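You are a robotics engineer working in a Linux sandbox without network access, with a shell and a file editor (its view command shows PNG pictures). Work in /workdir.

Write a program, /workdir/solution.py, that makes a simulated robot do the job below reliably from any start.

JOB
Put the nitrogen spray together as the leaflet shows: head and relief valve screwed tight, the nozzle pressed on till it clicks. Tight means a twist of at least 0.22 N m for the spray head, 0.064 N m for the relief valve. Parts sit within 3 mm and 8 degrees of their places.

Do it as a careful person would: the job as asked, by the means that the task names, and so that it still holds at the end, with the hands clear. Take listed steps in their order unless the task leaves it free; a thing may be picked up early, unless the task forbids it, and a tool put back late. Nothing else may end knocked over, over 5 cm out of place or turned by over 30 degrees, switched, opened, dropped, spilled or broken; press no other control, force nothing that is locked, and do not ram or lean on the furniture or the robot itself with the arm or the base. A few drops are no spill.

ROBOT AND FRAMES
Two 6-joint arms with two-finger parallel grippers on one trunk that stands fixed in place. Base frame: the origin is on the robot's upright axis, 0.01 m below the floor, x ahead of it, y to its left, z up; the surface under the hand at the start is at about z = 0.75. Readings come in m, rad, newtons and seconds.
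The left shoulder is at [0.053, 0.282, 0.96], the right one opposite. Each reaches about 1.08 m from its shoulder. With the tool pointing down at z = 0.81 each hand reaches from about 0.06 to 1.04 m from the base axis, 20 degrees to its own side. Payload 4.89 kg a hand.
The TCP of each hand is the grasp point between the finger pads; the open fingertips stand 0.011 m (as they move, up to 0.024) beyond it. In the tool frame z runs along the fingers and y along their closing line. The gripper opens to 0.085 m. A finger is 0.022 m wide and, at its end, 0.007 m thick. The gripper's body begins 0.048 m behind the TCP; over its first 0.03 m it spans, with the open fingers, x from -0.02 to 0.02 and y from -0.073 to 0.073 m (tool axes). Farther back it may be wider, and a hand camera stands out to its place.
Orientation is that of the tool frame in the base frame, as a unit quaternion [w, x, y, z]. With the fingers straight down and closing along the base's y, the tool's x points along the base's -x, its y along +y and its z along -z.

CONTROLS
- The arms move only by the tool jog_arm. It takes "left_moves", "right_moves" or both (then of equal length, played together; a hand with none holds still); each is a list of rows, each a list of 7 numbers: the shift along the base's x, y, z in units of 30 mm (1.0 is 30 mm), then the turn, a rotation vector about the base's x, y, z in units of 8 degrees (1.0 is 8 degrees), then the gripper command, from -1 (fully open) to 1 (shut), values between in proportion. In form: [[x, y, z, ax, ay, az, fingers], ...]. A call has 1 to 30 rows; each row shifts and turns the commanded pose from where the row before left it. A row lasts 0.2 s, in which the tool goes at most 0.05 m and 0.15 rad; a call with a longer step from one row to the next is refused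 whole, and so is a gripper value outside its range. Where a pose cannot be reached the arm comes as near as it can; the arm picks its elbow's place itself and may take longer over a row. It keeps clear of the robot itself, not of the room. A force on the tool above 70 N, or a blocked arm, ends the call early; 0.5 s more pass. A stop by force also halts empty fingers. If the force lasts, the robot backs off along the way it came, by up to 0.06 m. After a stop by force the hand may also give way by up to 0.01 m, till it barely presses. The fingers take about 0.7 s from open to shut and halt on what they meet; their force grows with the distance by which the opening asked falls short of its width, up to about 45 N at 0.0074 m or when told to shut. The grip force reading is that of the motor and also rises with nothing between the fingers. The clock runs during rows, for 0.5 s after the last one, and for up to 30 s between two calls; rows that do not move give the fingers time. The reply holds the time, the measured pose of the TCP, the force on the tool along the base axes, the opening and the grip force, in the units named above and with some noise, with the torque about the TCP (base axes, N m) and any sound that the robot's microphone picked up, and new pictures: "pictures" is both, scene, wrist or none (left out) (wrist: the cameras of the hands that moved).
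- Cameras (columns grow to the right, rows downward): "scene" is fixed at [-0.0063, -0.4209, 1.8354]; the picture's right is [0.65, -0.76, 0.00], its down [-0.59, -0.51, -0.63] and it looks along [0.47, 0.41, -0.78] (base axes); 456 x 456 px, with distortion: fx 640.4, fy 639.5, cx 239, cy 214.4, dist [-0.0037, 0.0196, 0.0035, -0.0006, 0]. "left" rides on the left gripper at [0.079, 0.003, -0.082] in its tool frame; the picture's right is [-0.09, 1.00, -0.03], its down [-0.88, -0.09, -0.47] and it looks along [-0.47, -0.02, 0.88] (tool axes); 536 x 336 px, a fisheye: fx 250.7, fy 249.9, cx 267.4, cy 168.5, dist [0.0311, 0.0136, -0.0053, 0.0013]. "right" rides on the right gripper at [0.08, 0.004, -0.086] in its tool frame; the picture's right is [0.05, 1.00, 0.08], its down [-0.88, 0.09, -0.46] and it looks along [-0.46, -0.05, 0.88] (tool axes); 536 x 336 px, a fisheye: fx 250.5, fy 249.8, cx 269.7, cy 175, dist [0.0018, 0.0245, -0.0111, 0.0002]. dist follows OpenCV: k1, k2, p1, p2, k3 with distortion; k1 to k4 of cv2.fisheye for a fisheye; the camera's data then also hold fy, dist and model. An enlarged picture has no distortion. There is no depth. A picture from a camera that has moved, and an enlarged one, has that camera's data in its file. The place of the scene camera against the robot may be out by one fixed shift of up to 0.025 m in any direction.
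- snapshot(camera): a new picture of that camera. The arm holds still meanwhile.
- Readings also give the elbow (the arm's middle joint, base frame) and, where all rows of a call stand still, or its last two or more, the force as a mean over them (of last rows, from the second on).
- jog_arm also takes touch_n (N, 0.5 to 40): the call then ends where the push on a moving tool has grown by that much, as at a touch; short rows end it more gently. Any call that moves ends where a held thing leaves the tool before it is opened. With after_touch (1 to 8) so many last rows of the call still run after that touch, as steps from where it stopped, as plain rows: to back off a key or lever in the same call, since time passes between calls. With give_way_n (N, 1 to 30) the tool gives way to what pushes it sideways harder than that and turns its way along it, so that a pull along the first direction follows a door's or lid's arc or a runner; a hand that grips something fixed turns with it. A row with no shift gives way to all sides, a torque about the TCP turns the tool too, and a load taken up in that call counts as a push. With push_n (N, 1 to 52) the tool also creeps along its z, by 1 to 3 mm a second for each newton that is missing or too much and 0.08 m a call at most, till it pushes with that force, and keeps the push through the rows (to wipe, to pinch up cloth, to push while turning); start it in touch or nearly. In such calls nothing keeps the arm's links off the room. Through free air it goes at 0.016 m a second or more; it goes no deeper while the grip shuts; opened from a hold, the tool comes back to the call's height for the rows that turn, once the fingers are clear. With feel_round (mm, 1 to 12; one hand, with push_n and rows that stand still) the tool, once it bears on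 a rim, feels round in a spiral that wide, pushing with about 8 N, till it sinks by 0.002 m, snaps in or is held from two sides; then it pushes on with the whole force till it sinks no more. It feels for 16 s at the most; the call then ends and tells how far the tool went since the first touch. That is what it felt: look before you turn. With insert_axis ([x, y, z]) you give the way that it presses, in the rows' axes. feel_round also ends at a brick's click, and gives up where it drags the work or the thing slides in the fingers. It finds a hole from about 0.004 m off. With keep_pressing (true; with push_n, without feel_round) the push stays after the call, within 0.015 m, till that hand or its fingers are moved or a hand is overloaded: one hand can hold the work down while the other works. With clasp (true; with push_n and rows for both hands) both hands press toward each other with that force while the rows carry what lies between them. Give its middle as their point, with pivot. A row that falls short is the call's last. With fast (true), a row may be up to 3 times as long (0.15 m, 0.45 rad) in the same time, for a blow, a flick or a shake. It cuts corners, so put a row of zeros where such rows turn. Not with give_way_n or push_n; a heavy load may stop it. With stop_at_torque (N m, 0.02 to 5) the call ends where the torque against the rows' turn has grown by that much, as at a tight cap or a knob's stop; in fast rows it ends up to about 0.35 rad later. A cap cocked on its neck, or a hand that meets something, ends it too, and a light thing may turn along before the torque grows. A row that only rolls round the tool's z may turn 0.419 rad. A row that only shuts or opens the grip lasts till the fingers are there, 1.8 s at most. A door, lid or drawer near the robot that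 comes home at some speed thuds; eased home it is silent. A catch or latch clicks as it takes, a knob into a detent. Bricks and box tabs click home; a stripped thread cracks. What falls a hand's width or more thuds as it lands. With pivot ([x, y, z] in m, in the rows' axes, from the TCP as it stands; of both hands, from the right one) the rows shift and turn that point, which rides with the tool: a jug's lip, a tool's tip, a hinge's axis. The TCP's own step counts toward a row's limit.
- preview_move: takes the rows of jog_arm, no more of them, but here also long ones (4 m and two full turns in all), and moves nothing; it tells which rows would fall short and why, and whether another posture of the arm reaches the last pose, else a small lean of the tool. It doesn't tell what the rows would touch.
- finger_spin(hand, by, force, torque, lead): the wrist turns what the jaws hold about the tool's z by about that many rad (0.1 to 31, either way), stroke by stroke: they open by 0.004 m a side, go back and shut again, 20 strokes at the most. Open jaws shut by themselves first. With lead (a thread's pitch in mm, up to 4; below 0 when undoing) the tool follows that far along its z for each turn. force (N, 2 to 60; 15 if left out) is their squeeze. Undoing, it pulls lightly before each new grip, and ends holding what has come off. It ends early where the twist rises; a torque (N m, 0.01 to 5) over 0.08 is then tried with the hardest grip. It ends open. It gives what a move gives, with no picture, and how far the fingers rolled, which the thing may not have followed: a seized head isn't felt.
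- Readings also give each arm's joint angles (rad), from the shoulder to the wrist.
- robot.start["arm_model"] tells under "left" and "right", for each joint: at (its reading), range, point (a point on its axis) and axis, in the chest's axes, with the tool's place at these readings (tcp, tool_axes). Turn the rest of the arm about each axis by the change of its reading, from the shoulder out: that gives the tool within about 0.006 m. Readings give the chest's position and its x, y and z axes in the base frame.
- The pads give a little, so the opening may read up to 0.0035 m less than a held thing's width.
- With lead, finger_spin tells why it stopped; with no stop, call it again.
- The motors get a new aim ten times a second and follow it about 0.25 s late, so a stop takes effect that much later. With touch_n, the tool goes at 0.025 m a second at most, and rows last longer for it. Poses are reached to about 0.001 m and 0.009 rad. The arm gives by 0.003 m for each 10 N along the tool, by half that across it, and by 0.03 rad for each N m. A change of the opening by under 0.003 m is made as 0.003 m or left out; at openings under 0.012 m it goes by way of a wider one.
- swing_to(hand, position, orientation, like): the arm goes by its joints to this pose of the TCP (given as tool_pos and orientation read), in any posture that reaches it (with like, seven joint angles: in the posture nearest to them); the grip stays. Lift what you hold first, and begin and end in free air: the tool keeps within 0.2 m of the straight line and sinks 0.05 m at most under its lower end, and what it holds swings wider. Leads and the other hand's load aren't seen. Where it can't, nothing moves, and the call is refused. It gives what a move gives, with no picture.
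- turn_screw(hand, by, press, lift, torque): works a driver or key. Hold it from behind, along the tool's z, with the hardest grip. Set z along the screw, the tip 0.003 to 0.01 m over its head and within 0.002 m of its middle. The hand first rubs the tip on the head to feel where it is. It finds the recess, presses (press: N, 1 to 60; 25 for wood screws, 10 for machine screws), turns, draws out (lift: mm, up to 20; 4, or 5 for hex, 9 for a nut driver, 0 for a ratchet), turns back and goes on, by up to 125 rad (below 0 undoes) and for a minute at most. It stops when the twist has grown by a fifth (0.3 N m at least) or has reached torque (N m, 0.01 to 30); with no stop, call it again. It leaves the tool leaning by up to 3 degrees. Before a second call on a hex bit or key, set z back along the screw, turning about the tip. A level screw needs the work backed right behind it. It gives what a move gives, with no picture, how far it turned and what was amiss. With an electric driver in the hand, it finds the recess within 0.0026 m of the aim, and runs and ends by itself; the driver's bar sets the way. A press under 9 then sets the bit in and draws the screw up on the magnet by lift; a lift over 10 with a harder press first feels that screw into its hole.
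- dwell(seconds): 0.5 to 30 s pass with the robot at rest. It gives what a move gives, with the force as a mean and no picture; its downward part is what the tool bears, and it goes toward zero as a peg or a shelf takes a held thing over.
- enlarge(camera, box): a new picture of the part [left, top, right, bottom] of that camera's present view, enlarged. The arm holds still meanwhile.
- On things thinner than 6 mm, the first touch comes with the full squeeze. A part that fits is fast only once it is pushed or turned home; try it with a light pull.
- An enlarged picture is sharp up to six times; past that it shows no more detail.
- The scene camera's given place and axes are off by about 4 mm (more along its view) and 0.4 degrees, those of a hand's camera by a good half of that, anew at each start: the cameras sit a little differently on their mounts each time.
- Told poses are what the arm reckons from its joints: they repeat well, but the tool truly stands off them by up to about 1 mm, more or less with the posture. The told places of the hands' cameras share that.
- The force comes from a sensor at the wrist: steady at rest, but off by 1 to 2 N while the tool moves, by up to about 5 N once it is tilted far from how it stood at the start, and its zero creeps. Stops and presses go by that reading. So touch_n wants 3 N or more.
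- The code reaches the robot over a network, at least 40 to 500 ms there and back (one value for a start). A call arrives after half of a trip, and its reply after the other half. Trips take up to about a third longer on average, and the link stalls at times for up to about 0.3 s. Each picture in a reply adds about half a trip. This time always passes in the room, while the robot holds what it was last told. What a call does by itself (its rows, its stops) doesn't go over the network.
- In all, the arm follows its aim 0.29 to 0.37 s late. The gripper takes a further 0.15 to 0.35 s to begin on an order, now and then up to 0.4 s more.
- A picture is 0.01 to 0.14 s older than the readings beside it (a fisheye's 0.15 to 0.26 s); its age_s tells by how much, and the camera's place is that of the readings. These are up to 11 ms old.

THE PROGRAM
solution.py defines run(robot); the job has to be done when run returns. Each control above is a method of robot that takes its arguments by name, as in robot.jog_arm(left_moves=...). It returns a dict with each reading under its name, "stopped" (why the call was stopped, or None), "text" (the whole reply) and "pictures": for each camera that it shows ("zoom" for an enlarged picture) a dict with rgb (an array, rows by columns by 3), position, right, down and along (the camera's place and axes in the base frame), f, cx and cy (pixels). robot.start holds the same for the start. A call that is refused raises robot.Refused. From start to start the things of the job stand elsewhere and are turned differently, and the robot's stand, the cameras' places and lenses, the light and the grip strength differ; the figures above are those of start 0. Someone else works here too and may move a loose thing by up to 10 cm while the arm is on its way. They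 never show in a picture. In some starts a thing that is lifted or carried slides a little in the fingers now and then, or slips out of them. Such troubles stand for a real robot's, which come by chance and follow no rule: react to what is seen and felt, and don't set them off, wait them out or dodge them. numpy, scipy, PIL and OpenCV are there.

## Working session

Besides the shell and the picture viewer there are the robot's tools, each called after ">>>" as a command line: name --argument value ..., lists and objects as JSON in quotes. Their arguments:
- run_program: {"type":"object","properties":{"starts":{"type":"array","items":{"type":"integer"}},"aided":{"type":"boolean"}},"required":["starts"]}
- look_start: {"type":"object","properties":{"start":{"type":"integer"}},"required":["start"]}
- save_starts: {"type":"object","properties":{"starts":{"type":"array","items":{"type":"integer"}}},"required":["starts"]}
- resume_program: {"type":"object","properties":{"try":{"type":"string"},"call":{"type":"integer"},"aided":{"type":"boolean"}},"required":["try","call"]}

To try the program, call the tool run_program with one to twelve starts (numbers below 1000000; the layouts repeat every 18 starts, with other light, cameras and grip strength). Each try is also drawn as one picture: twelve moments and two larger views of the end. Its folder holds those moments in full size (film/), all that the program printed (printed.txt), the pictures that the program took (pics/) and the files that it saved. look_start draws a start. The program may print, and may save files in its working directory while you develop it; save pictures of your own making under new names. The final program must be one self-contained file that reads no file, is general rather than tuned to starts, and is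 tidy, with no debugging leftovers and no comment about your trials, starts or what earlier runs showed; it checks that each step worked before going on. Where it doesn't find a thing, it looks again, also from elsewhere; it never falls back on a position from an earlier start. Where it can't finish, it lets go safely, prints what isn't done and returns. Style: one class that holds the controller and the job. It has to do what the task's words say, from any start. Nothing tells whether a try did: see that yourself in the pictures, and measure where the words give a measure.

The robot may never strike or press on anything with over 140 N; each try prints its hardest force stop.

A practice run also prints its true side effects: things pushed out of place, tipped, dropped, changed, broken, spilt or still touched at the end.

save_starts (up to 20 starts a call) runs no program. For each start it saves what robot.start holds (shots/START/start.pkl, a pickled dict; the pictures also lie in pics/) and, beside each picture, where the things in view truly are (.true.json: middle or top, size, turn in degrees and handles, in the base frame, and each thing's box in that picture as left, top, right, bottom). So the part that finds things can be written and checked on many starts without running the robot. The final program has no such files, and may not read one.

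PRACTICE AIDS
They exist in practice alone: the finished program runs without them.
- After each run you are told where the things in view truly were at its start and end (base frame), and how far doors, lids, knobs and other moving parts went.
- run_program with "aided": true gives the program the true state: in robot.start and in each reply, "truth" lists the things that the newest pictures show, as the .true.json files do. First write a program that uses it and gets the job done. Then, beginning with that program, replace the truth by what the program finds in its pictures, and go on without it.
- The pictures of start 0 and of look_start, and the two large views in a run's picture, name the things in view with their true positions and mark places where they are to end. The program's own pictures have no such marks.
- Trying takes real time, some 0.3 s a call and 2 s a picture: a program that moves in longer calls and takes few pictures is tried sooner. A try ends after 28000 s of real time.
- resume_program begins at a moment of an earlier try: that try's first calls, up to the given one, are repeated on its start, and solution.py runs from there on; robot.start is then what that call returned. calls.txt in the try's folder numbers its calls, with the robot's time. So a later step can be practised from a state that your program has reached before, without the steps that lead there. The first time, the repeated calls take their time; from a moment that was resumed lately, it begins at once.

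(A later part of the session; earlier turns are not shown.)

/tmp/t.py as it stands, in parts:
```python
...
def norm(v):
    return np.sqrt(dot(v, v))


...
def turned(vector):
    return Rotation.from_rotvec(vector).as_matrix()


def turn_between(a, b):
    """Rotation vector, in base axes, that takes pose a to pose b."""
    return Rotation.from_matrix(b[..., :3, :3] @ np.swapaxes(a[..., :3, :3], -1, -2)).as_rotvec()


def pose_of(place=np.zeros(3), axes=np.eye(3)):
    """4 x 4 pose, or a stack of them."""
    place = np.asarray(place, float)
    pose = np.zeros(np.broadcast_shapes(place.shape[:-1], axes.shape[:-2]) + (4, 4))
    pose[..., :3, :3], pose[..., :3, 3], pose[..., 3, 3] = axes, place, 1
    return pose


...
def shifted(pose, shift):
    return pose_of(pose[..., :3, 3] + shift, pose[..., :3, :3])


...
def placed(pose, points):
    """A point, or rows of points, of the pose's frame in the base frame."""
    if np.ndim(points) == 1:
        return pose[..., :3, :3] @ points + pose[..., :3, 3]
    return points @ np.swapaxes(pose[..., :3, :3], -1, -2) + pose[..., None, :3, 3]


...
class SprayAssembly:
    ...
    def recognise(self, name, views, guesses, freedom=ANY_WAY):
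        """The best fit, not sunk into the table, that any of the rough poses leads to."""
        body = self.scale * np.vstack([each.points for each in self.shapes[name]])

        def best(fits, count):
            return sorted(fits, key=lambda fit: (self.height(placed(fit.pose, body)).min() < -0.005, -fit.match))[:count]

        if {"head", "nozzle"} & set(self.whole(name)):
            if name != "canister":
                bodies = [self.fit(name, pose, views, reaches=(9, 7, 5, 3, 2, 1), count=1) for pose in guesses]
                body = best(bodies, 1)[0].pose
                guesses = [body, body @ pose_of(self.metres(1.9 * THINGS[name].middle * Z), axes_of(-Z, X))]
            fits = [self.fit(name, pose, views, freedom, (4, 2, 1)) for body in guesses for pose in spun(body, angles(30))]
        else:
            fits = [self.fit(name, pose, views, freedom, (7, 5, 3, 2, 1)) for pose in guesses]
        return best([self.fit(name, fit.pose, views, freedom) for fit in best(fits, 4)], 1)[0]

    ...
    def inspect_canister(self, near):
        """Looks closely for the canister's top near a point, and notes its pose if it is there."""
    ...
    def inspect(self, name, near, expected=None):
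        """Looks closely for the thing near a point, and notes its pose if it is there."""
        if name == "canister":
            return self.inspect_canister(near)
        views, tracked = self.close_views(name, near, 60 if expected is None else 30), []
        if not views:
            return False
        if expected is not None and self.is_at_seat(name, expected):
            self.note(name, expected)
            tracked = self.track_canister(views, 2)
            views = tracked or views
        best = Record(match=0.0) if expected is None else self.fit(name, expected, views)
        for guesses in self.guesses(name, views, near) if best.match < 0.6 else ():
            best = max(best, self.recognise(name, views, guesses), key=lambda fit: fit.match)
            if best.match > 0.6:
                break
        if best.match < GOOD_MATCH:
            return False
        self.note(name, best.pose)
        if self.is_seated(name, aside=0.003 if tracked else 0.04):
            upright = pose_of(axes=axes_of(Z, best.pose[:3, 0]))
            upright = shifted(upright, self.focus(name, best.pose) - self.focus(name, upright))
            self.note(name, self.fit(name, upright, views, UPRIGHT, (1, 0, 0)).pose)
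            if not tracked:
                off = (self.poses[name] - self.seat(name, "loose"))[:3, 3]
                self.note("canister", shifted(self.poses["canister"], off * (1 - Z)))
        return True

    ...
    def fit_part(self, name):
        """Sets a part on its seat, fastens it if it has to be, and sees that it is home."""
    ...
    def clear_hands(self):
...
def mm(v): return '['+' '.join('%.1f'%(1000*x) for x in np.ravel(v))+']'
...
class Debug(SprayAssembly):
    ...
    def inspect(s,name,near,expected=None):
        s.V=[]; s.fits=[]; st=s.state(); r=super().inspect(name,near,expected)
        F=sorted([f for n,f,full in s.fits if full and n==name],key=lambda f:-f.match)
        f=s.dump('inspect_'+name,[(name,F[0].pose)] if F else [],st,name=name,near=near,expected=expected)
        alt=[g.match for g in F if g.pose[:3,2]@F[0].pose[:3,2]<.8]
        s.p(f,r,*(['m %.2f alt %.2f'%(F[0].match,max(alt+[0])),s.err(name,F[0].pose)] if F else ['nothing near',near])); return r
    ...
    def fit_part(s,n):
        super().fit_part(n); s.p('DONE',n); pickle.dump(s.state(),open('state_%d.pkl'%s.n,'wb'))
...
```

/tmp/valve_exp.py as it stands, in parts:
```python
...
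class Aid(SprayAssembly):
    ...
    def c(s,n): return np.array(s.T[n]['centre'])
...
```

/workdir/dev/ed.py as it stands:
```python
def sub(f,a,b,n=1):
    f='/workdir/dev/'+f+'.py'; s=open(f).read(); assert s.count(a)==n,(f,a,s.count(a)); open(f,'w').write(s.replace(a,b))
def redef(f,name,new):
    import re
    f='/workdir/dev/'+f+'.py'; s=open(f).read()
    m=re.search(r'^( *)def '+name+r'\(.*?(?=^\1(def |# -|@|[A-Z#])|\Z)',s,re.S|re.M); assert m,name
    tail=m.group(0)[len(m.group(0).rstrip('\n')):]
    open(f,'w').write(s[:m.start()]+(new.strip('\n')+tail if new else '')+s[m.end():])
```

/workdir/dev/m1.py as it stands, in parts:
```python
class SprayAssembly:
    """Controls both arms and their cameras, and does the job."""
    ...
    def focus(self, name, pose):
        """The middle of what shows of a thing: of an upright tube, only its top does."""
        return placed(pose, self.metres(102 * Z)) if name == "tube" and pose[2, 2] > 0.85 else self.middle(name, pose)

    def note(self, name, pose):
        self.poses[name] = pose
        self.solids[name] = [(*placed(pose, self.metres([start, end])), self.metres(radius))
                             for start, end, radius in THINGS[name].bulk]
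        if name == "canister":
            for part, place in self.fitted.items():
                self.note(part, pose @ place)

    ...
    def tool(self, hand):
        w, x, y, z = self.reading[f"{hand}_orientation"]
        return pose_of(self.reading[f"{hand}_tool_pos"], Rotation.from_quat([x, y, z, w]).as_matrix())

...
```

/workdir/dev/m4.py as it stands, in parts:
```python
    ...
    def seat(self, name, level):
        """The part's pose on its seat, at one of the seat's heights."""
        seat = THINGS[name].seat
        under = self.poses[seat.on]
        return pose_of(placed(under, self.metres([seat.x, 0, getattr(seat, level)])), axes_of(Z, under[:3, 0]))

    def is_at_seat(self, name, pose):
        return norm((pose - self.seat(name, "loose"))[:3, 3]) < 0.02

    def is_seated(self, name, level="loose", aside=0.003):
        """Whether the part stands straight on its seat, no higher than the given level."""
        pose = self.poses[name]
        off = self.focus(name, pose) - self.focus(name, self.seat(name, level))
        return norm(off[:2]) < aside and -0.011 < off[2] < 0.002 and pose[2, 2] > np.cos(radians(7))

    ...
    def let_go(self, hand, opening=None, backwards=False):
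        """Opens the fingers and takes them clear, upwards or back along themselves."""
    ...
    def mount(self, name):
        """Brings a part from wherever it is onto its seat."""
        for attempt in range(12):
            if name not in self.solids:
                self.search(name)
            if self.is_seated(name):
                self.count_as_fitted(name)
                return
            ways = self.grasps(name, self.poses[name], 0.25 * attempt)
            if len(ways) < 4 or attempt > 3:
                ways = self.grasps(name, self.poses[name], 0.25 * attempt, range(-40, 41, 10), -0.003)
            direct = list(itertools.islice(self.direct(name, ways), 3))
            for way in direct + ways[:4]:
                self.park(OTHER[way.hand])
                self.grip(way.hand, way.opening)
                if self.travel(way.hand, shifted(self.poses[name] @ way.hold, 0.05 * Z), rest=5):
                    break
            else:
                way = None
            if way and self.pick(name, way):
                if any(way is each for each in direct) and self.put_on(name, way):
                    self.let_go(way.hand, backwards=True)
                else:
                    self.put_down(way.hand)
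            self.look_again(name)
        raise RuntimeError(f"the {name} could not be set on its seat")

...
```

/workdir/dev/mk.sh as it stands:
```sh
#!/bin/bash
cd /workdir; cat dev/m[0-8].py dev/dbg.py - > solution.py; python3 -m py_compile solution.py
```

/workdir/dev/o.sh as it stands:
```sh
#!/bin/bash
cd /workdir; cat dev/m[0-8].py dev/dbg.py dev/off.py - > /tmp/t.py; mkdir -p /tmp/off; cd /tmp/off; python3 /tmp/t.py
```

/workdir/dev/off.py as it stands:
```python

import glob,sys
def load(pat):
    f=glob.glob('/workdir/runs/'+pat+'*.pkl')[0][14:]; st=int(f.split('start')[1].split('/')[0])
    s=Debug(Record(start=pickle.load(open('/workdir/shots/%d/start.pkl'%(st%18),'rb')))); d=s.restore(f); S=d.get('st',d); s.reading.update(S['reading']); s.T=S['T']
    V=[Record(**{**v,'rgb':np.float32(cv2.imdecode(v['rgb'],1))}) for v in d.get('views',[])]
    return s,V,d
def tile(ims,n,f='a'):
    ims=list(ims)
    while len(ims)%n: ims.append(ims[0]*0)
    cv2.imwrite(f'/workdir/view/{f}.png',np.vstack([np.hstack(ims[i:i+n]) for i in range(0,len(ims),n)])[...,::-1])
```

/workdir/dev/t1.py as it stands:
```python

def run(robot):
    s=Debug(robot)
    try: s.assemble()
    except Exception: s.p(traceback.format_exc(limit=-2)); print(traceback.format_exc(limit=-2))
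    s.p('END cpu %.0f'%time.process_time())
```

>>> run_program --starts '[0,1,2,3,4,5,6,7]' --aided true

```text
start 0: the program ran to its end; ended at 123 s after 49 calls; force stops 0; side effects: none; picture: runs/029_start0/film.png
truly, at the start (base frame, m): sealing ring middle [0.613, 0.172, 0.768], turned -94.0 degrees; dip tube middle [0.736, 0.024, 0.765], turned -65.0 degrees; spray head middle [0.711, -0.143, 0.785], turned 67.0 degrees; relief valve middle [0.562, -0.084, 0.766], turned -128.0 degrees; spray nozzle middle [0.539, -0.177, 0.762], turned -11.0 degrees; spray canister middle [0.61, 0.028, 0.818], turned -95.0 degrees; nitrogen spray board middle [0.649, 0.025, 0.804], turned -95.0 degrees
truly, at the end (base frame, m): sealing ring middle [0.613, 0.172, 0.768], turned -94.0 degrees; dip tube middle [0.736, 0.024, 0.765], turned -65.0 degrees; spray head middle [0.711, -0.143, 0.785], turned 67.0 degrees; relief valve middle [0.562, -0.084, 0.766], turned -128.0 degrees; spray nozzle middle [0.539, -0.177, 0.762], turned -11.0 degrees; nitrogen spray leaflet middle [0.908, 0.057, 0.876], turned -97.0 degrees; spray canister middle [0.61, 0.028, 0.818], turned -95.0 degrees; nitrogen spray board middle [0.649, 0.025, 0.804], turned -95.0 degrees; yellow plug middle [0.554, 0.649, 0.756], turned 34.0 degrees; yellow lead middle [0.64, 0.584, 0.756]; black lead middle [0.679, 0.562, 0.753]; yellow plug middle [0.592, 0.701, 0.756], turned 30.0 degrees; black plug middle [0.652, 0.672, 0.756], turned 179.0 degrees; black plug middle [0.696, 0.658, 0.756], turned -176.0 degrees
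Traceback (most recent call last):
  File "solution.py", line 767, in <lambda>
    return sorted(fits, key=lambda fit: (self.height(placed(fit.pose, body)).min() < -0.005, -fit.match))[:count]
                                                     ~~~~~~^^^^^^^^^^^^^^^^
  File "solution.py", line 107, in placed
    return points @ np.swapaxes(pose[..., :3, :3], -1, -2) + pose[..., None, :3, 3]
           ~~~~~~~^~~~~~~~~~~~~~~~~~~~~~~~~~~~~~~~~~~~~~~~
ValueError: matmul: Input operand 1 has a mismatch in its core dimension 0, with gufunc signature (n?,k),(k,m?)->(n?,m?) (size 3 is different from 4)

start 1: the program ran to its end; ended at 125 s after 49 calls; force stops 0; side effects: none; picture: runs/029_start1/film.png
truly, at the start (base frame, m): sealing ring middle [0.61, 0.147, 0.751], turned -96.0 degrees; dip tube middle [0.711, 0.182, 0.75], turned -170.0 degrees; spray head middle [0.738, -0.026, 0.767], turned -54.0 degrees; relief valve middle [0.516, 0.036, 0.742], turned 8.0 degrees; spray nozzle middle [0.661, -0.179, 0.745], turned 153.0 degrees; spray canister middle [0.624, 0.007, 0.798], turned -87.0 degrees; blue lead middle [0.681, -0.508, 0.736]; nitrogen spray board middle [0.662, 0.009, 0.785], turned -87.0 degrees; black lead middle [0.644, 0.521, 0.736]
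truly, at the end (base frame, m): sealing ring middle [0.61, 0.147, 0.751], turned -96.0 degrees; dip tube middle [0.711, 0.182, 0.75], turned -170.0 degrees; spray head middle [0.738, -0.026, 0.767], turned -54.0 degrees; relief valve middle [0.516, 0.036, 0.742], turned 8.0 degrees; spray nozzle middle [0.661, -0.179, 0.745], turned 153.0 degrees; spray canister middle [0.624, 0.007, 0.798], turned -87.0 degrees; nitrogen spray board middle [0.662, 0.009, 0.785], turned -87.0 degrees; nitrogen spray leaflet middle [0.915, -0.002, 0.862], turned -79.0 degrees; yellow lead middle [0.563, 0.567, 0.736]; yellow plug middle [0.468, 0.626, 0.74], turned 49.0 degrees; black plug middle [0.63, 0.618, 0.74], turned 145.0 degrees; black lead middle [0.644, 0.521, 0.736]; black plug middle [0.649, 0.629, 0.74], turned 47.0 degrees; yellow plug middle [0.534, 0.689, 0.74], turned 16.0 degrees; blue lead middle [0.681, -0.508, 0.736]
Traceback (most recent call last):
  File "solution.py", line 767, in <lambda>
    return sorted(fits, key=lambda fit: (self.height(placed(fit.pose, body)).min() < -0.005, -fit.match))[:count]
                                                     ~~~~~~^^^^^^^^^^^^^^^^
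  File "solution.py", line 107, in placed
    return points @ np.swapaxes(pose[..., :3, :3], -1, -2) + pose[..., None, :3, 3]
           ~~~~~~~^~~~~~~~~~~~~~~~~~~~~~~~~~~~~~~~~~~~~~~~
ValueError: matmul: Input operand 1 has a mismatch in its core dimension 0, with gufunc signature (n?,k),(k,m?)->(n?,m?) (size 3 is different from 4)

start 2: the program ran to its end; ended at 121 s after 47 calls; force stops 0; side effects: none; picture: runs/029_start2/film.png
truly, at the start (base frame, m): sealing ring middle [0.76, -0.053, 0.764], turned 87.0 degrees; dip tube middle [0.591, -0.068, 0.759], turned 57.0 degrees; spray head middle [0.632, 0.172, 0.78], turned 5.0 degrees; relief valve middle [0.783, 0.358, 0.755], turned -14.0 degrees; spray nozzle middle [0.844, 0.189, 0.751], turned -120.0 degrees; nitrogen spray leaflet middle [0.448, 0.04, 0.87], turned 87.0 degrees; spray canister middle [0.74, 0.083, 0.811], turned 92.0 degrees
truly, at the end (base frame, m): sealing ring middle [0.76, -0.053, 0.764], turned 87.0 degrees; dip tube middle [0.591, -0.068, 0.759], turned 57.0 degrees; spray head middle [0.632, 0.172, 0.78], turned 5.0 degrees; relief valve middle [0.783, 0.358, 0.755], turned -14.0 degrees; spray nozzle middle [0.844, 0.189, 0.751], turned -120.0 degrees; nitrogen spray leaflet middle [0.448, 0.04, 0.87], turned 87.0 degrees; spray canister middle [0.74, 0.083, 0.811], turned 92.0 degrees; nitrogen spray board middle [0.703, 0.082, 0.798], turned 92.0 degrees; black lead middle [0.704, -0.476, 0.75]; black plug middle [0.745, -0.58, 0.753], turned 8.0 degrees; black plug middle [0.783, -0.541, 0.753], turned 7.0 degrees; yellow lead middle [0.787, -0.467, 0.75]
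Traceback (most recent call last):
  File "solution.py", line 767, in <lambda>
    return sorted(fits, key=lambda fit: (self.height(placed(fit.pose, body)).min() < -0.005, -fit.match))[:count]
                                                     ~~~~~~^^^^^^^^^^^^^^^^
  File "solution.py", line 107, in placed
    return points @ np.swapaxes(pose[..., :3, :3], -1, -2) + pose[..., None, :3, 3]
           ~~~~~~~^~~~~~~~~~~~~~~~~~~~~~~~~~~~~~~~~~~~~~~~
ValueError: matmul: Input operand 1 has a mismatch in its core dimension 0, with gufunc signature (n?,k),(k,m?)->(n?,m?) (size 3 is different from 4)

start 3: the program ran to its end; ended at 137 s after 48 calls; force stops 0; side effects: none; picture: runs/029_start3/film.png
truly, at the start (base frame, m): sealing ring middle [0.799, -0.15, 0.761], turned -81.0 degrees; dip tube middle [0.666, -0.054, 0.756], turned 89.0 degrees; spray head middle [0.724, 0.184, 0.778], turned -153.0 degrees; relief valve middle [0.814, 0.155, 0.759], turned 45.0 degrees; spray nozzle middle [0.812, 0.207, 0.755], turned -130.0 degrees; nitrogen spray leaflet middle [0.476, -0.071, 0.875], turned 94.0 degrees; spray canister middle [0.784, -0.005, 0.811], turned 94.0 degrees; nitrogen spray board middle [0.744, -0.007, 0.797], turned 94.0 degrees
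truly, at the end (base frame, m): sealing ring middle [0.799, -0.15, 0.761], turned -81.0 degrees; dip tube middle [0.666, -0.054, 0.756], turned 89.0 degrees; spray head middle [0.724, 0.184, 0.778], turned -153.0 degrees; relief valve middle [0.814, 0.155, 0.759], turned 45.0 degrees; spray nozzle middle [0.812, 0.207, 0.755], turned -130.0 degrees; blue lead middle [0.725, 0.461, 0.745]; red lead middle [0.796, 0.515, 0.745]; blue plug middle [0.699, 0.562, 0.749], turned -176.0 degrees; blue plug middle [0.751, 0.573, 0.749], turned -170.0 degrees; spray canister middle [0.784, -0.005, 0.811], turned 94.0 degrees; red plug middle [0.767, 0.62, 0.749], turned -24.0 degrees; nitrogen spray board middle [0.744, -0.007, 0.797], turned 94.0 degrees; red plug middle [0.811, 0.622, 0.749], turned -52.0 degrees; black plug middle [0.771, -0.571, 0.749], turned -10.0 degrees; nitrogen spray leaflet middle [0.476, -0.071, 0.875], turned 94.0 degrees
Traceback (most recent call last):
  File "solution.py", line 767, in <lambda>
    return sorted(fits, key=lambda fit: (self.height(placed(fit.pose, body)).min() < -0.005, -fit.match))[:count]
                                                     ~~~~~~^^^^^^^^^^^^^^^^
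  File "solution.py", line 107, in placed
    return points @ np.swapaxes(pose[..., :3, :3], -1, -2) + pose[..., None, :3, 3]
           ~~~~~~~^~~~~~~~~~~~~~~~~~~~~~~~~~~~~~~~~~~~~~~~
ValueError: matmul: Input operand 1 has a mismatch in its core dimension 0, with gufunc signature (n?,k),(k,m?)->(n?,m?) (size 3 is different from 4)

start 4: the program ran to its end; ended at 129 s after 46 calls; force stops 0; side effects: none; picture: runs/029_start4/film.png
truly, at the start (base frame, m): sealing ring middle [0.82, -0.159, 0.755], turned 95.0 degrees; dip tube middle [0.636, 0.037, 0.754], turned 18.0 degrees; spray head middle [0.666, 0.147, 0.771], turned 159.0 degrees; relief valve middle [0.866, 0.072, 0.746], turned 170.0 degrees; spray nozzle middle [0.78, -0.109, 0.749], turned 30.0 degrees; nitrogen spray leaflet middle [0.461, -0.088, 0.87], turned 103.0 degrees; spray canister middle [0.783, -0.028, 0.801], turned 101.0 degrees; nitrogen spray board middle [0.746, -0.036, 0.789], turned 101.0 degrees; blue lead middle [0.667, 0.446, 0.741]
truly, at the end (base frame, m): sealing ring middle [0.82, -0.159, 0.755], turned 95.0 degrees; dip tube middle [0.636, 0.037, 0.754], turned 18.0 degrees; spray head middle [0.666, 0.147, 0.771], turned 159.0 degrees; relief valve middle [0.866, 0.072, 0.746], turned 170.0 degrees; spray nozzle middle [0.78, -0.109, 0.749], turned 30.0 degrees; spray canister middle [0.783, -0.028, 0.801], turned 101.0 degrees; blue lead middle [0.667, 0.446, 0.741]; nitrogen spray board middle [0.746, -0.036, 0.789], turned 101.0 degrees; red lead middle [0.729, 0.488, 0.741]; blue plug middle [0.605, 0.525, 0.744], turned -117.0 degrees; blue plug middle [0.64, 0.557, 0.744], turned -31.0 degrees; nitrogen spray leaflet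 middle [0.461, -0.088, 0.87], turned 103.0 degrees; red plug middle [0.686, 0.587, 0.744], turned -33.0 degrees; red plug middle [0.729, 0.596, 0.744], turned -37.0 degrees
Traceback (most recent call last):
  File "solution.py", line 767, in <lambda>
    return sorted(fits, key=lambda fit: (self.height(placed(fit.pose, body)).min() < -0.005, -fit.match))[:count]
                                                     ~~~~~~^^^^^^^^^^^^^^^^
  File "solution.py", line 107, in placed
    return points @ np.swapaxes(pose[..., :3, :3], -1, -2) + pose[..., None, :3, 3]
           ~~~~~~~^~~~~~~~~~~~~~~~~~~~~~~~~~~~~~~~~~~~~~~~
ValueError: matmul: Input operand 1 has a mismatch in its core dimension 0, with gufunc signature (n?,k),(k,m?)->(n?,m?) (size 3 is different from 4)

start 5: the program ran to its end; ended at 133 s after 47 calls; force stops 0; side effects: none; picture: runs/029_start5/film.png
truly, at the start (base frame, m): sealing ring middle [0.787, -0.023, 0.76], turned -77.0 degrees; dip tube middle [0.654, 0.0, 0.755], turned -82.0 degrees; spray head middle [0.618, 0.205, 0.776], turned -23.0 degrees; relief valve middle [0.745, 0.205, 0.758], turned -111.0 degrees; spray nozzle middle [0.871, 0.106, 0.746], turned -3.0 degrees; nitrogen spray leaflet middle [0.453, 0.094, 0.872], turned 88.0 degrees
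truly, at the end (base frame, m): sealing ring middle [0.787, -0.023, 0.76], turned -77.0 degrees; dip tube middle [0.654, 0.0, 0.755], turned -82.0 degrees; spray head middle [0.618, 0.205, 0.776], turned -23.0 degrees; relief valve middle [0.745, 0.205, 0.758], turned -111.0 degrees; spray nozzle middle [0.871, 0.106, 0.746], turned -3.0 degrees; nitrogen spray leaflet middle [0.453, 0.094, 0.872], turned 88.0 degrees; nitrogen spray board middle [0.724, 0.113, 0.795], turned 95.0 degrees; spray canister middle [0.763, 0.116, 0.808], turned 95.0 degrees; black plug middle [0.757, -0.508, 0.749], turned 3.0 degrees; black plug middle [0.784, -0.521, 0.749], turned -11.0 degrees
Traceback (most recent call last):
  File "solution.py", line 767, in <lambda>
    return sorted(fits, key=lambda fit: (self.height(placed(fit.pose, body)).min() < -0.005, -fit.match))[:count]
                                                     ~~~~~~^^^^^^^^^^^^^^^^
  File "solution.py", line 107, in placed
    return points @ np.swapaxes(pose[..., :3, :3], -1, -2) + pose[..., None, :3, 3]
           ~~~~~~~^~~~~~~~~~~~~~~~~~~~~~~~~~~~~~~~~~~~~~~~
ValueError: matmul: Input operand 1 has a mismatch in its core dimension 0, with gufunc signature (n?,k),(k,m?)->(n?,m?) (size 3 is different from 4)

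start 6: the program ran to its end; ended at 118 s after 48 calls; force stops 0; side effects: none; picture: runs/029_start6/film.png
truly, at the start (base frame, m): sealing ring middle [0.649, 0.136, 0.763], turned 104.0 degrees; dip tube middle [0.828, 0.028, 0.758], turned -30.0 degrees; spray head middle [0.768, 0.101, 0.78], turned -56.0 degrees; relief valve middle [0.706, -0.052, 0.762], turned 159.0 degrees; spray nozzle middle [0.615, -0.172, 0.75], turned -141.0 degrees; spray canister middle [0.692, 0.003, 0.81], turned -77.0 degrees; yellow lead middle [0.472, 0.469, 0.749]; black lead middle [0.624, 0.554, 0.749]; nitrogen spray board middle [0.728, 0.012, 0.797], turned -77.0 degrees; yellow plug middle [0.491, 0.574, 0.753], turned 13.0 degrees; black plug middle [0.53, 0.606, 0.753], turned -146.0 degrees; yellow plug middle [0.435, 0.589, 0.753], turned 124.0 degrees
truly, at the end (base frame, m): sealing ring middle [0.649, 0.136, 0.763], turned 104.0 degrees; dip tube middle [0.828, 0.028, 0.758], turned -30.0 degrees; spray head middle [0.768, 0.101, 0.78], turned -56.0 degrees; relief valve middle [0.706, -0.052, 0.762], turned 159.0 degrees; spray nozzle middle [0.615, -0.172, 0.75], turned -141.0 degrees; spray canister middle [0.692, 0.003, 0.81], turned -77.0 degrees; nitrogen spray board middle [0.728, 0.012, 0.797], turned -77.0 degrees; nitrogen spray leaflet middle [0.989, -0.017, 0.879], turned -73.0 degrees; red lead middle [0.764, -0.511, 0.749]; red plug middle [0.767, -0.619, 0.753], turned 130.0 degrees
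Traceback (most recent call last):
  File "solution.py", line 767, in <lambda>
    return sorted(fits, key=lambda fit: (self.height(placed(fit.pose, body)).min() < -0.005, -fit.match))[:count]
                                                     ~~~~~~^^^^^^^^^^^^^^^^
  File "solution.py", line 107, in placed
    return points @ np.swapaxes(pose[..., :3, :3], -1, -2) + pose[..., None, :3, 3]
           ~~~~~~~^~~~~~~~~~~~~~~~~~~~~~~~~~~~~~~~~~~~~~~~
ValueError: matmul: Input operand 1 has a mismatch in its core dimension 0, with gufunc signature (n?,k),(k,m?)->(n?,m?) (size 3 is different from 4)

start 7: the program ran to its end; ended at 114 s after 48 calls; force stops 0; side effects: none; picture: runs/029_start7/film.png
truly, at the start (base frame, m): sealing ring middle [0.784, -0.191, 0.751], turned -78.0 degrees; dip tube middle [0.687, -0.105, 0.751], turned -128.0 degrees; spray head middle [0.651, 0.12, 0.769], turned -106.0 degrees; relief valve middle [0.86, -0.029, 0.742], turned 106.0 degrees; spray nozzle middle [0.768, 0.08, 0.745], turned -84.0 degrees; nitrogen spray leaflet middle [0.475, 0.025, 0.866], turned 91.0 degrees; spray canister middle [0.768, -0.045, 0.801], turned 94.0 degrees; nitrogen spray board middle [0.728, -0.048, 0.788], turned 94.0 degrees
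truly, at the end (base frame, m): sealing ring middle [0.784, -0.191, 0.751], turned -78.0 degrees; dip tube middle [0.687, -0.105, 0.751], turned -128.0 degrees; spray head middle [0.651, 0.12, 0.769], turned -106.0 degrees; relief valve middle [0.86, -0.029, 0.742], turned 106.0 degrees; spray nozzle middle [0.768, 0.08, 0.745], turned -84.0 degrees; nitrogen spray leaflet middle [0.475, 0.025, 0.866], turned 91.0 degrees; spray canister middle [0.768, -0.045, 0.801], turned 94.0 degrees; nitrogen spray board middle [0.728, -0.048, 0.788], turned 94.0 degrees; black plug middle [0.717, -0.687, 0.74], turned -41.0 degrees
Traceback (most recent call last):
  File "solution.py", line 767, in <lambda>
    return sorted(fits, key=lambda fit: (self.height(placed(fit.pose, body)).min() < -0.005, -fit.match))[:count]
                                                     ~~~~~~^^^^^^^^^^^^^^^^
  File "solution.py", line 107, in placed
    return points @ np.swapaxes(pose[..., :3, :3], -1, -2) + pose[..., None, :3, 3]
           ~~~~~~~^~~~~~~~~~~~~~~~~~~~~~~~~~~~~~~~~~~~~~~~
ValueError: matmul: Input operand 1 has a mismatch in its core dimension 0, with gufunc signature (n?,k),(k,m?)->(n?,m?) (size 3 is different from 4)
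```

```bash
cd /workdir/dev && python3 - <<'E'
from ed import *
sub('m2','body = self.scale * np.vstack([each.points for each in self.shapes[name]])','points = self.scale * np.vstack([each.points for each in self.shapes[name]])')
sub('m2','placed(fit.pose, body)','placed(fit.pose, points)')
sub('m2','body = best(bodies, 1)[0].pose','body = max(bodies, key=lambda fit: fit.match).pose')
E
cat >> off.py <<'E'
class Mock:
    """kinematic stand-in: no vision"""
    Refused=KeyboardInterrupt
    def __init__(m,s): m.s=s; m.turn=0
    def jog_arm(m,**a):
        s=m.s; h='left' if 'left_moves' in a else 'right'; P=s.tool(h); r=dict(stopped=None,text='',time_s=s.reading['time_s']+1)
        for row in a[h+'_moves']:
            assert norm(np.array(row[:3]))*.03<.05 and norm(np.array(row[3:6]))*radians(8)<.15,row
            P=pose_of(P[:3,3]+.03*np.array(row[:3]),turned(radians(8)*np.array(row[3:6]))@P[:3,:3])
            if 'push_n' in a: m.turn-=row[5]*8
            if 'stop_at_torque' in a and m.turn>700: r['stopped']='torque grew'; break
        q=Rotation.from_matrix(P[:3,:3]).as_quat(); w=(1-row[6])/2*.085
        r.update({h+'_tool_pos':P[:3,3],h+'_orientation':[q[3],*q[:3]],h+'_gripper_width':w or m.w,h+'_contact_force':[0,0,a.get('push_n',0)],h+'_wrist_torque':[0,0,max(m.turn-700,0)*.02*(w==0)]})
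        if a.get('push_n')==35: r['text']='heard: snap'
        return r
def mocked(s):
    m=s.robot=Mock(s); s.zoom=lambda *a: Record(hand=a[0]); s.dump=lambda *a,**k:''; s.track_canister=lambda v,n=1:v
    def fit(n,p,*a,**k): f=Record(pose=p,match=.9); s.fits.append((n,f,True)); return f
    s.fit=fit; s.close_views=lambda *a:[1,2]; co=s.close_on
    def close_on(h,w): m.w=w; return co(h,w)
    s.close_on=close_on; s.p=lambda *a: print(s.n,*[str(x)[:150] for x in a]); s.tr=lambda *a:0; s.state=lambda:0
    return m
E
./o.sh <<'E' 2>&1 | cut -c1-200 | tail -70
for f in ('026_start0/02','026_start0/03','026_start0/09','026_start4/18_insp','026_start0/14','026_start0/17','026_start0/23','026_start0/26','026_start0/34'):
    try: s,V,d=load(f)
    except IndexError: continue
    s.close_views=lambda *a:V; n=d['name']
    r=SprayAssembly.inspect(s,n,d['near'],d['expected']); print(f,n,r,s.is_seated(n) if 'head' in s.poses else 0,mm(s.focus(n,s.poses[n])-s.focus(n,s.seat(n,'loose'))))
for f in ('026_start0/34','026_start0/14','026_start0/09'):
    s,V,d=load(f); s.close_views=lambda *a:V; c=s.poses['canister']; s.note(d['name'],d['expected']); print(s.inspect_canister(c[:3,3]+[.005,-.004,.12]),mm((s.poses['canister']-c)[:3,3]),turn_between(c,s.poses['canister']))
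s,V,d=load('026_start0/07_pick'); m=mocked(s)
for n in ('ring','tube','head','valve','nozzle'): m.turn=0; s.fit_part(n)
s.clear_hands()
E
```

```text
026_start0/02 head True False [106.0 -173.3 -114.5]
026_start0/03 nozzle True False [-195.7 -31.4 -56.5]
026_start0/09 ring True True [0.0 0.0 -0.5]
026_start0/14 tube True True [-0.1 0.0 0.0]
026_start0/17 head True True [-1.6 0.1 -0.4]
026_start0/23 head True True [-1.4 0.1 -5.2]
026_start0/26 valve True True [-0.2 0.2 -0.6]
026_start0/34 valve True True [-0.1 0.2 -3.0]
True [-0.3 0.8 0.0] [ 0.      0.     -0.0182]
True [0.1 -0.2 0.0] [0. 0. 0.]
False [0.0 0.0 0.0] [0. 0. 0.]
1 TEXT ['']
2 TEXT ['']
3 TEXT ['']
4 TEXT ['']
5 TEXT ['']
6 TEXT ['']
6  True left tilt 90 cam -0.0 open 28 m 0.90 moved [0.0 0.0 0.0] w 0.010183050864107014 0.0
7 TEXT ['']
8 TEXT ['']
9 TEXT ['']
9  None can [] [0.0 0.0] part [0.9] [0.0 -0.0 -0.0] 0.0deg
10 TEXT ['']
11 TEXT ['']
12 TEXT ['']
12   no touch ring [0.0 0.0 10.9]
13 TEXT ['']
14 TEXT ['']
14  True m 0.90 alt 0.00 at [0.61  0.028 0.873] ax [0. 0. 1.] err [-2.9 -144.0 107.7] tilt 0
14  True m 0.90 alt 0.00 at [0.61  0.028 0.873] ax [0. 0. 1.] err [-2.9 -144.0 107.7] tilt 0
14  True m 0.90 alt 0.00 at [0.61  0.028 0.873] ax [0. 0. 1.] err [-2.9 -144.0 107.7] tilt 0
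14  True m 0.90 alt 0.00 at [0.61  0.028 0.873] ax [0. 0. 1.] err [-2.9 -144.0 107.7] tilt 0
14  True m 0.90 alt 0.00 at [0.61  0.028 0.873] ax [0. 0. 1.] err [-2.9 -144.0 107.7] tilt 0
14  True m 0.90 alt 0.00 at [0.61  0.028 0.873] ax [0. 0. 1.] err [-2.9 -144.0 107.7] tilt 0
14  True m 0.90 alt 0.00 at [0.61  0.028 0.873] ax [0. 0. 1.] err [-2.9 -144.0 107.7] tilt 0
14  True m 0.90 alt 0.00 at [0.61  0.028 0.873] ax [0. 0. 1.] err [-2.9 -144.0 107.7] tilt 0
14  True m 0.90 alt 0.00 at [0.61  0.028 0.873] ax [0. 0. 1.] err [-2.9 -144.0 107.7] tilt 0
14  True m 0.90 alt 0.00 at [0.61  0.028 0.873] ax [0. 0. 1.] err [-2.9 -144.0 107.7] tilt 0
14  True m 0.90 alt 0.00 at [0.61  0.028 0.873] ax [0. 0. 1.] err [-2.9 -144.0 107.7] tilt 0
14  True m 0.90 alt 0.00 at [0.61  0.028 0.873] ax [0. 0. 1.] err [-2.9 -144.0 107.7] tilt 0
Traceback (most recent call last):
  File "/tmp/t.py", line 1647, in <module>
    for n in ('ring','tube','head','valve','nozzle'): m.turn=0; s.fit_part(n)
                                                                ~~~~~~~~~~^^^
  File "/tmp/t.py", line 1579, in fit_part
    super().fit_part(n); s.p('DONE',n); pickle.dump(s.state(),open('state_%d.pkl'%s.n,'wb'))
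    ~~~~~~~~~~~~~~~~^^^
  File "/tmp/t.py", line 1470, in fit_part
    self.mount(name)
    ~~~~~~~~~~^^^^^^
  File "/tmp/t.py", line 1567, in mount
    super().mount(n); s.p('MOUNTED',n,mm((s.poses[n]-s.seat(n,'loose'))[:3,3]),'cpu %.0f'%time.process_time()); pickle.dump(s.state(),open('state_%d.pkl'%s.n,'wb'))
    ~~~~~~~~~~~~~^^^
  File "/tmp/t.py", line 1321, in mount
    raise RuntimeError(f"the {name} could not be set on its seat")
RuntimeError: the ring could not be set on its seat
```

```bash
cd /workdir/dev && python3 - <<'E'
from ed import *
sub('m4','''                    self.let_go(way.hand, backwards=True)
''','''                    self.let_go(way.hand, backwards=True)
                    self.note(name, shifted(self.poses[name], (self.seat(name, "loose") - self.poses[name])[:3, 3]))
''')
sub('m3','''        if expected is not None and self.is_at_seat(name, expected):
            self.note(name, expected)
''','''        if expected is not None and name != "head" and self.is_at_seat(name, expected):
''')
sub('off',"text='',","text='left',")
E
./o.sh <<'E' 2>&1 | cut -c1-200 | tail -60
for f in ['026_start0/17','026_start0/23']+[g[14:-4] for g in sorted(glob.glob('/workdir/runs/026_start4/*inspect_head.pkl'))[-2:]]:
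    s,V,d=load(f); s.close_views=lambda *a:V; n=d['name']; c=s.poses['canister']
    r=SprayAssembly.inspect(s,n,d['near'],d['expected']); print(f,n,r,s.is_seated(n),mm((s.poses[n]-c)[:3,3]/s.scale))
s,V,d=load('026_start0/07_pick'); m=mocked(s)
for n in ('ring','tube','head','valve','nozzle'): m.turn=0; s.fit_part(n)
s.clear_hands()
E
```

```text
36  True right tilt 90 cam -0.0 open 72 m 0.90 moved [0.0 0.0 0.0] w 0.05437551432290153 0.1
39  None can [] [0.0 0.0] part [0.9] [-0.0 -0.0 0.0] 0.0deg
42   no touch head [0.0 0.0 -3.9]
44  True m 0.90 alt 0.00 at [0.61  0.028 0.874] ax [-0.  0.  1.] err [-105.9 171.9 116.5] tilt 0
44 MOUNTED head [0.0 0.0 0.0] cpu 2
52   run left False 180 of 180 z 170.5 [0.0 0.0 0.0] F [0, 0, 15] T [0, 0, 0.0] w 0.05437551432290153
62   run left False 180 of 180 z 169.3 [0.0 0.0 0.0] F [0, 0, 15] T [0, 0, 0.0] w 0.05437551432290153
72   run left False 180 of 180 z 168.0 [0.0 0.0 0.0] F [0, 0, 15] T [0, 0, 0.0] w 0.05437551432290153
82   run left True 161 of 180 z 166.8 [0.0 0.0 0.0] F [0, 0, 15] T [0, 0, 0.010810810810824023] w 0.05437551432290153
112   tighten 0.29081081081082405 zero 0.000 -0.0:1 1.0:3 2.0:5 3.0:7 4.0:9 5.0:11 6.0:13 7.0:15 8.0:17 9.0:19 10.0:21 11.0:23 12.0:25 13.0:27 14.0:29 14.0:29 14.0:29 F [0, 0, 0] [0.0 0.0 0.0]
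115  True m 0.90 alt 0.00 at [0.61  0.028 0.869] ax [0. 0. 1.] err [-106.0 171.4 111.5] tilt 0
115 HOME head True [0.0 0.0 0.3] -85.5
115 DONE head
121  True left tilt 48 cam -0.7 open 36 m 0.90 moved [0.0 0.0 0.0] w 0.01779562286931323 0.0
124  None can [] [0.0 0.0] part [0.9] [-0.0 -0.0 0.0] 0.0deg
127   no touch valve [0.0 -0.0 -3.9]
129  True m 0.90 alt 0.00 at [0.609 0.01  0.917] ax [-0.  0.  1.] err [46.7 94.3 162.2] tilt 92
129 MOUNTED valve [0.0 0.0 0.0] cpu 3
138   run left False 330 of 330 z 190.9 [0.0 0.0 0.0] F [0, 0, 8] T [0, 0, 0.0] w 0.01779562286931323
148   run left False 330 of 330 z 190.0 [0.0 0.0 0.0] F [0, 0, 8] T [0, 0, 0.0] w 0.01779562286931323
156   run left True 44 of 330 z 189.0 [0.0 0.0 0.0] F [0, 0, 8] T [0, 0, 0.08656716417908228] w 0.01779562286931323
173   tighten inf zero 0.000 -0.0:9 2.0:13 2.0:13 2.0:13 2.0:13 2.0:13 F [0, 0, 0] [0.0 0.0 0.0]
176  True m 0.90 alt 0.00 at [0.609 0.01  0.915] ax [0. 0. 1.] err [46.7 94.3 160.2] tilt 92
176 HOME valve True [0.0 0.0 1.3] -103.7
176 DONE valve
183  True left tilt 35 cam -0.8 open 30 m 0.90 moved [0.0 0.0 0.0] w 0.01245693600851926 0.0
186  None can [] [0.0 0.0] part [0.9] [0.0 -0.0 -0.0] 0.0deg
189   no touch nozzle [0.0 0.0 -9.7]
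191  True m 0.90 alt 0.00 at [0.612 0.046 0.921] ax [ 0. -0.  1.] err [73.7 237.8 182.1] tilt 90
191 MOUNTED nozzle [0.0 0.0 0.0] cpu 4
191 press: off 0
200 TEXT ['heard: snap']
203 pressed True
203  True m 0.90 alt 0.00 at [0.612 0.046 0.921] ax [0. 0. 1.] err [73.7 237.8 182.1] tilt 90
203 HOME nozzle False [0.0 0.0 6.5] 0.0
203 MOUNTED nozzle [0.0 0.0 0.0] cpu 4
203 press: off 0
213 pressed True
213  True m 0.90 alt 0.00 at [0.612 0.046 0.921] ax [0. 0. 1.] err [73.7 237.8 182.1] tilt 90
213 HOME nozzle False [0.0 0.0 6.5] 0.0
213 MOUNTED nozzle [0.0 0.0 0.0] cpu 4
213 press: off 0
223 pressed True
223  True m 0.90 alt 0.00 at [0.612 0.046 0.921] ax [0. 0. 1.] err [73.7 237.8 182.1] tilt 90
223 HOME nozzle False [0.0 0.0 6.5] 0.0
223 MOUNTED nozzle [0.0 0.0 0.0] cpu 4
223 press: off 0
233 pressed True
233  True m 0.90 alt 0.00 at [0.612 0.046 0.921] ax [0. 0. 1.] err [73.7 237.8 182.1] tilt 90
233 HOME nozzle False [0.0 0.0 6.5] 0.0
Traceback (most recent call last):
  File "/tmp/t.py", line 1643, in <module>
    for n in ('ring','tube','head','valve','nozzle'): m.turn=0; s.fit_part(n)
                                                                ~~~~~~~~~~^^^
  File "/tmp/t.py", line 1579, in fit_part
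    super().fit_part(n); s.p('DONE',n); pickle.dump(s.state(),open('state_%d.pkl'%s.n,'wb'))
    ~~~~~~~~~~~~~~~~^^^
  File "/tmp/t.py", line 1479, in fit_part
    raise RuntimeError(f"the {name} did not go home")
RuntimeError: the nozzle did not go home
```

```bash
cd /workdir/dev && ./o.sh <<'E' 2>&1 | cut -c1-200 | tail -60
for f in ['026_start0/17','026_start0/23']+[g[14:-4] for g in sorted(glob.glob('/workdir/runs/026_start4/*inspect_head.pkl'))[-2:]]:
    s,V,d=load(f); s.close_views=lambda *a:V; n=d['name']; c=s.poses['canister']
    r=SprayAssembly.inspect(s,n,d['near'],d['expected']); print(f,n,r,s.is_seated(n),mm((s.poses[n]-c)[:3,3]/s.scale))
E
cat > go.sh <<'E'
#!/bin/bash
cd /workdir/dev; ./mk.sh < t1.py; cd ..; sed -i 's/for attempt in range(12):/for attempt in range(7):/' solution.py; python3 -m py_compile solution.py; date
E
chmod +x go.sh; ./go.sh
```

```text
026_start0/17 head True True [-0.4 -1.1 114.4]
026_start0/23 head True True [-1.9 1.4 110.3]
026_start4/27_inspect_head head True True [-0.3 -0.9 116.5]
026_start4/33_inspect_head head True True [1.2 -0.2 111.0]
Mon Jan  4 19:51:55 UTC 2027
```

>>> run_program --starts '[0,1,2,3,4,6]' --aided true

```text
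start 0: the program ran to its end; ended at 1207 s after 702 calls; force stops 0; side effects: none; picture: runs/030_start0/film.png
truly, at the start (base frame, m): sealing ring middle [0.613, 0.172, 0.768], turned -94.0 degrees; dip tube middle [0.736, 0.024, 0.765], turned -65.0 degrees; spray head middle [0.711, -0.143, 0.785], turned 67.0 degrees; relief valve middle [0.562, -0.084, 0.766], turned -128.0 degrees; spray nozzle middle [0.539, -0.177, 0.762], turned -11.0 degrees; spray canister middle [0.61, 0.028, 0.818], turned -95.0 degrees; nitrogen spray board middle [0.649, 0.025, 0.804], turned -95.0 degrees
truly, at the end (base frame, m): sealing ring middle [0.613, 0.03, 0.864], turned -144.0 degrees; dip tube middle [0.612, 0.031, 0.838], turned 40.0 degrees; spray head middle [0.609, 0.026, 0.894], turned 148.0 degrees; relief valve middle [0.627, 0.021, 0.923], turned -148.0 degrees; spray nozzle middle [0.584, 0.048, 0.936], turned 149.0 degrees; red plug middle [0.535, -0.591, 0.756], turned 163.0 degrees; red plug middle [0.491, -0.588, 0.756], turned 154.0 degrees; blue lead middle [0.59, -0.515, 0.753]; blue plug middle [0.555, -0.633, 0.756], turned 8.0 degrees; red lead middle [0.518, -0.483, 0.753]; yellow plug middle [0.554, 0.649, 0.756], turned 34.0 degrees; yellow lead middle [0.64, 0.584, 0.756]; blue plug middle [0.674, -0.594, 0.756], turned 82.0 degrees; black lead middle [0.679, 0.562, 0.753]; yellow plug middle [0.592, 0.701, 0.756], turned 30.0 degrees; black plug middle [0.652, 0.672, 0.756], turned 179.0 degrees
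The ring is in place.
The tube is in place.
The head is in place.
The valve is in place.
The nozzle is in place.

start 1: the program ran to its end; ended at 1819 s after 1025 calls; force stops 2, the hardest at 81 N; side effects: none; picture: runs/030_start1/film.png
truly, at the start (base frame, m): sealing ring middle [0.61, 0.147, 0.751], turned -96.0 degrees; dip tube middle [0.711, 0.182, 0.75], turned -170.0 degrees; spray head middle [0.738, -0.026, 0.767], turned -54.0 degrees; relief valve middle [0.516, 0.036, 0.742], turned 8.0 degrees; spray nozzle middle [0.661, -0.179, 0.745], turned 153.0 degrees; spray canister middle [0.624, 0.007, 0.798], turned -87.0 degrees; blue lead middle [0.681, -0.508, 0.736]; nitrogen spray board middle [0.662, 0.009, 0.785], turned -87.0 degrees; black lead middle [0.644, 0.521, 0.736]
truly, at the end (base frame, m): sealing ring middle [0.664, -0.047, 0.842], turned -172.0 degrees; dip tube middle [0.665, -0.047, 0.817], turned 177.0 degrees; spray head middle [0.67, -0.044, 0.871], turned -58.0 degrees; relief valve middle [0.657, -0.032, 0.899], turned 22.0 degrees; spray nozzle middle [0.682, -0.074, 0.911], turned -59.0 degrees; yellow lead middle [0.563, 0.567, 0.736]; red plug middle [0.565, -0.629, 0.74], turned 164.0 degrees; yellow plug middle [0.468, 0.626, 0.74], turned 49.0 degrees; black plug middle [0.63, 0.618, 0.74], turned 145.0 degrees; red lead middle [0.466, -0.607, 0.736]; black lead middle [0.644, 0.521, 0.736]; red plug middle [0.56, -0.67, 0.74], turned 125.0 degrees; blue plug middle [0.664, -0.614, 0.74], turned 44.0 degrees; black plug middle [0.649, 0.629, 0.74], turned 47.0 degrees; yellow plug middle [0.534, 0.689, 0.74], turned 16.0 degrees; blue lead middle [0.681, -0.508, 0.736]
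The ring is in place.
The tube is in place.
The head is in place.
The valve is in place.
The nozzle is in place.

start 2: the program ran to its end; ended at 553 s after 252 calls; force stops 0; side effects: none; picture: runs/030_start2/film.png
truly, at the start (base frame, m): sealing ring middle [0.76, -0.053, 0.764], turned 87.0 degrees; dip tube middle [0.591, -0.068, 0.759], turned 57.0 degrees; spray head middle [0.632, 0.172, 0.78], turned 5.0 degrees; relief valve middle [0.783, 0.358, 0.755], turned -14.0 degrees; spray nozzle middle [0.844, 0.189, 0.751], turned -120.0 degrees; nitrogen spray leaflet middle [0.448, 0.04, 0.87], turned 87.0 degrees; spray canister middle [0.74, 0.083, 0.811], turned 92.0 degrees
truly, at the end (base frame, m): sealing ring middle [0.739, 0.082, 0.855], turned 89.0 degrees; dip tube middle [0.74, 0.084, 0.83], turned -30.0 degrees; spray head middle [0.743, 0.087, 0.888], turned -41.0 degrees; relief valve middle [0.783, 0.358, 0.755], turned -14.0 degrees; spray nozzle middle [0.844, 0.189, 0.751], turned -120.0 degrees; blue lead middle [0.588, 0.58, 0.75]; blue plug middle [0.601, 0.684, 0.753], turned 132.0 degrees; blue plug middle [0.692, 0.644, 0.753], turned 142.0 degrees; black lead middle [0.704, -0.476, 0.75]; black plug middle [0.745, -0.58, 0.753], turned 8.0 degrees; red lead middle [0.767, 0.602, 0.75]; black plug middle [0.783, -0.541, 0.753], turned 7.0 degrees; red plug middle [0.74, 0.707, 0.753], turned -35.0 degrees; yellow lead middle [0.787, -0.467, 0.75]
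The ring is in place.
The tube is in place.
Stopped, as the head could not be set on its seat. Not done: head, valve, nozzle.

start 3: the program ran to its end; ended at 1836 s after 913 calls; force stops 0; side effects: none; picture: runs/030_start3/film.png
truly, at the start (base frame, m): sealing ring middle [0.799, -0.15, 0.761], turned -81.0 degrees; dip tube middle [0.666, -0.051, 0.756], turned 89.0 degrees; spray head middle [0.724, 0.184, 0.778], turned -153.0 degrees; relief valve middle [0.816, 0.156, 0.759], turned 38.0 degrees; spray nozzle middle [0.812, 0.207, 0.755], turned -130.0 degrees; nitrogen spray leaflet middle [0.477, -0.071, 0.874], turned 94.0 degrees; spray canister middle [0.783, -0.005, 0.811], turned 94.0 degrees; nitrogen spray board middle [0.744, -0.007, 0.797], turned 94.0 degrees
truly, at the end (base frame, m): sealing ring middle [0.8, 0.006, 0.858], turned -156.0 degrees; dip tube middle [0.799, 0.007, 0.831], turned 174.0 degrees; spray head middle [0.797, 0.002, 0.888], turned 150.0 degrees; relief valve middle [0.815, -0.002, 0.917], turned 5.0 degrees; spray nozzle middle [0.771, 0.023, 0.93], turned 150.0 degrees; blue plug middle [0.7, 0.558, 0.749], turned 177.0 degrees; blue plug middle [0.752, 0.573, 0.749], turned -164.0 degrees; blue lead middle [0.724, 0.46, 0.745]; black plug middle [0.772, -0.571, 0.749], turned -8.0 degrees; red plug middle [0.767, 0.619, 0.749], turned -31.0 degrees; red lead middle [0.796, 0.515, 0.745]
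The ring is in place.
The tube is in place.
The head is in place.
The valve is in place.
The nozzle is in place.

start 4: the program ran to its end; ended at 3898 s after 2691 calls; force stops 0; side effects: none; picture: runs/030_start4/film.png
truly, at the start (base frame, m): sealing ring middle [0.82, -0.159, 0.755], turned 95.0 degrees; dip tube middle [0.636, 0.037, 0.754], turned 18.0 degrees; spray head middle [0.666, 0.147, 0.771], turned 159.0 degrees; relief valve middle [0.866, 0.072, 0.746], turned 170.0 degrees; spray nozzle middle [0.78, -0.109, 0.749], turned 30.0 degrees; nitrogen spray leaflet middle [0.461, -0.088, 0.87], turned 103.0 degrees; spray canister middle [0.783, -0.028, 0.801], turned 101.0 degrees; nitrogen spray board middle [0.746, -0.036, 0.789], turned 101.0 degrees; blue lead middle [0.667, 0.446, 0.741]
truly, at the end (base frame, m): sealing ring middle [0.845, -0.002, 0.845], turned 52.0 degrees; dip tube middle [0.845, 0.0, 0.82], turned -11.0 degrees; spray head middle [0.845, 0.004, 0.873], turned -4.0 degrees; relief valve middle [0.866, 0.072, 0.746], turned 170.0 degrees; spray nozzle middle [0.79, -0.103, 0.749], turned 29.0 degrees; spray canister middle [0.845, -0.001, 0.801], turned 58.0 degrees; nitrogen spray board middle [0.758, -0.029, 0.789], turned 100.0 degrees; blue plug middle [0.605, 0.525, 0.744], turned -117.0 degrees; blue plug middle [0.64, 0.557, 0.744], turned -31.0 degrees; red plug middle [0.686, 0.587, 0.744], turned -33.0 degrees; blue lead middle [0.667, 0.446, 0.741]; nitrogen spray leaflet middle [0.461, -0.088, 0.87], turned 103.0 degrees; red plug middle [0.729, 0.596, 0.744], turned -37.0 degrees; red lead middle [0.729, 0.488, 0.741]
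The ring is in place.
The tube is in place.
Stopped, as there is no room to turn the head. Not done: head, valve, nozzle.

start 6: the program ran to its end; ended at 329 s after 146 calls; force stops 0; side effects: none; picture: runs/030_start6/film.png
truly, at the start (base frame, m): sealing ring middle [0.649, 0.136, 0.763], turned 104.0 degrees; dip tube middle [0.828, 0.028, 0.758], turned -30.0 degrees; spray head middle [0.768, 0.101, 0.78], turned -56.0 degrees; relief valve middle [0.706, -0.052, 0.762], turned 159.0 degrees; spray nozzle middle [0.615, -0.172, 0.75], turned -141.0 degrees; spray canister middle [0.692, 0.003, 0.81], turned -77.0 degrees; yellow lead middle [0.472, 0.469, 0.749]; black lead middle [0.624, 0.554, 0.749]; nitrogen spray board middle [0.728, 0.012, 0.797], turned -77.0 degrees; yellow plug middle [0.491, 0.574, 0.753], turned 13.0 degrees; black plug middle [0.53, 0.606, 0.753], turned -146.0 degrees; yellow plug middle [0.435, 0.589, 0.753], turned 124.0 degrees
truly, at the end (base frame, m): sealing ring middle [0.692, 0.002, 0.854], turned 92.0 degrees; dip tube middle [0.828, 0.028, 0.758], turned -30.0 degrees; spray head middle [0.768, 0.101, 0.78], turned -56.0 degrees; relief valve middle [0.706, -0.052, 0.762], turned 159.0 degrees; spray nozzle middle [0.615, -0.172, 0.75], turned -141.0 degrees; yellow plug middle [0.491, 0.574, 0.753], turned 13.0 degrees; black plug middle [0.53, 0.606, 0.753], turned -146.0 degrees; black lead middle [0.624, 0.554, 0.749]; black plug middle [0.57, 0.644, 0.753], turned -129.0 degrees; yellow plug middle [0.435, 0.589, 0.753], turned 124.0 degrees; yellow lead middle [0.472, 0.469, 0.749]; red lead middle [0.764, -0.511, 0.749]; red plug middle [0.767, -0.619, 0.753], turned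 130.0 degrees
The ring is in place.
Stopped, as the tube could not be set on its seat. Not done: tube, head, valve, nozzle.
```

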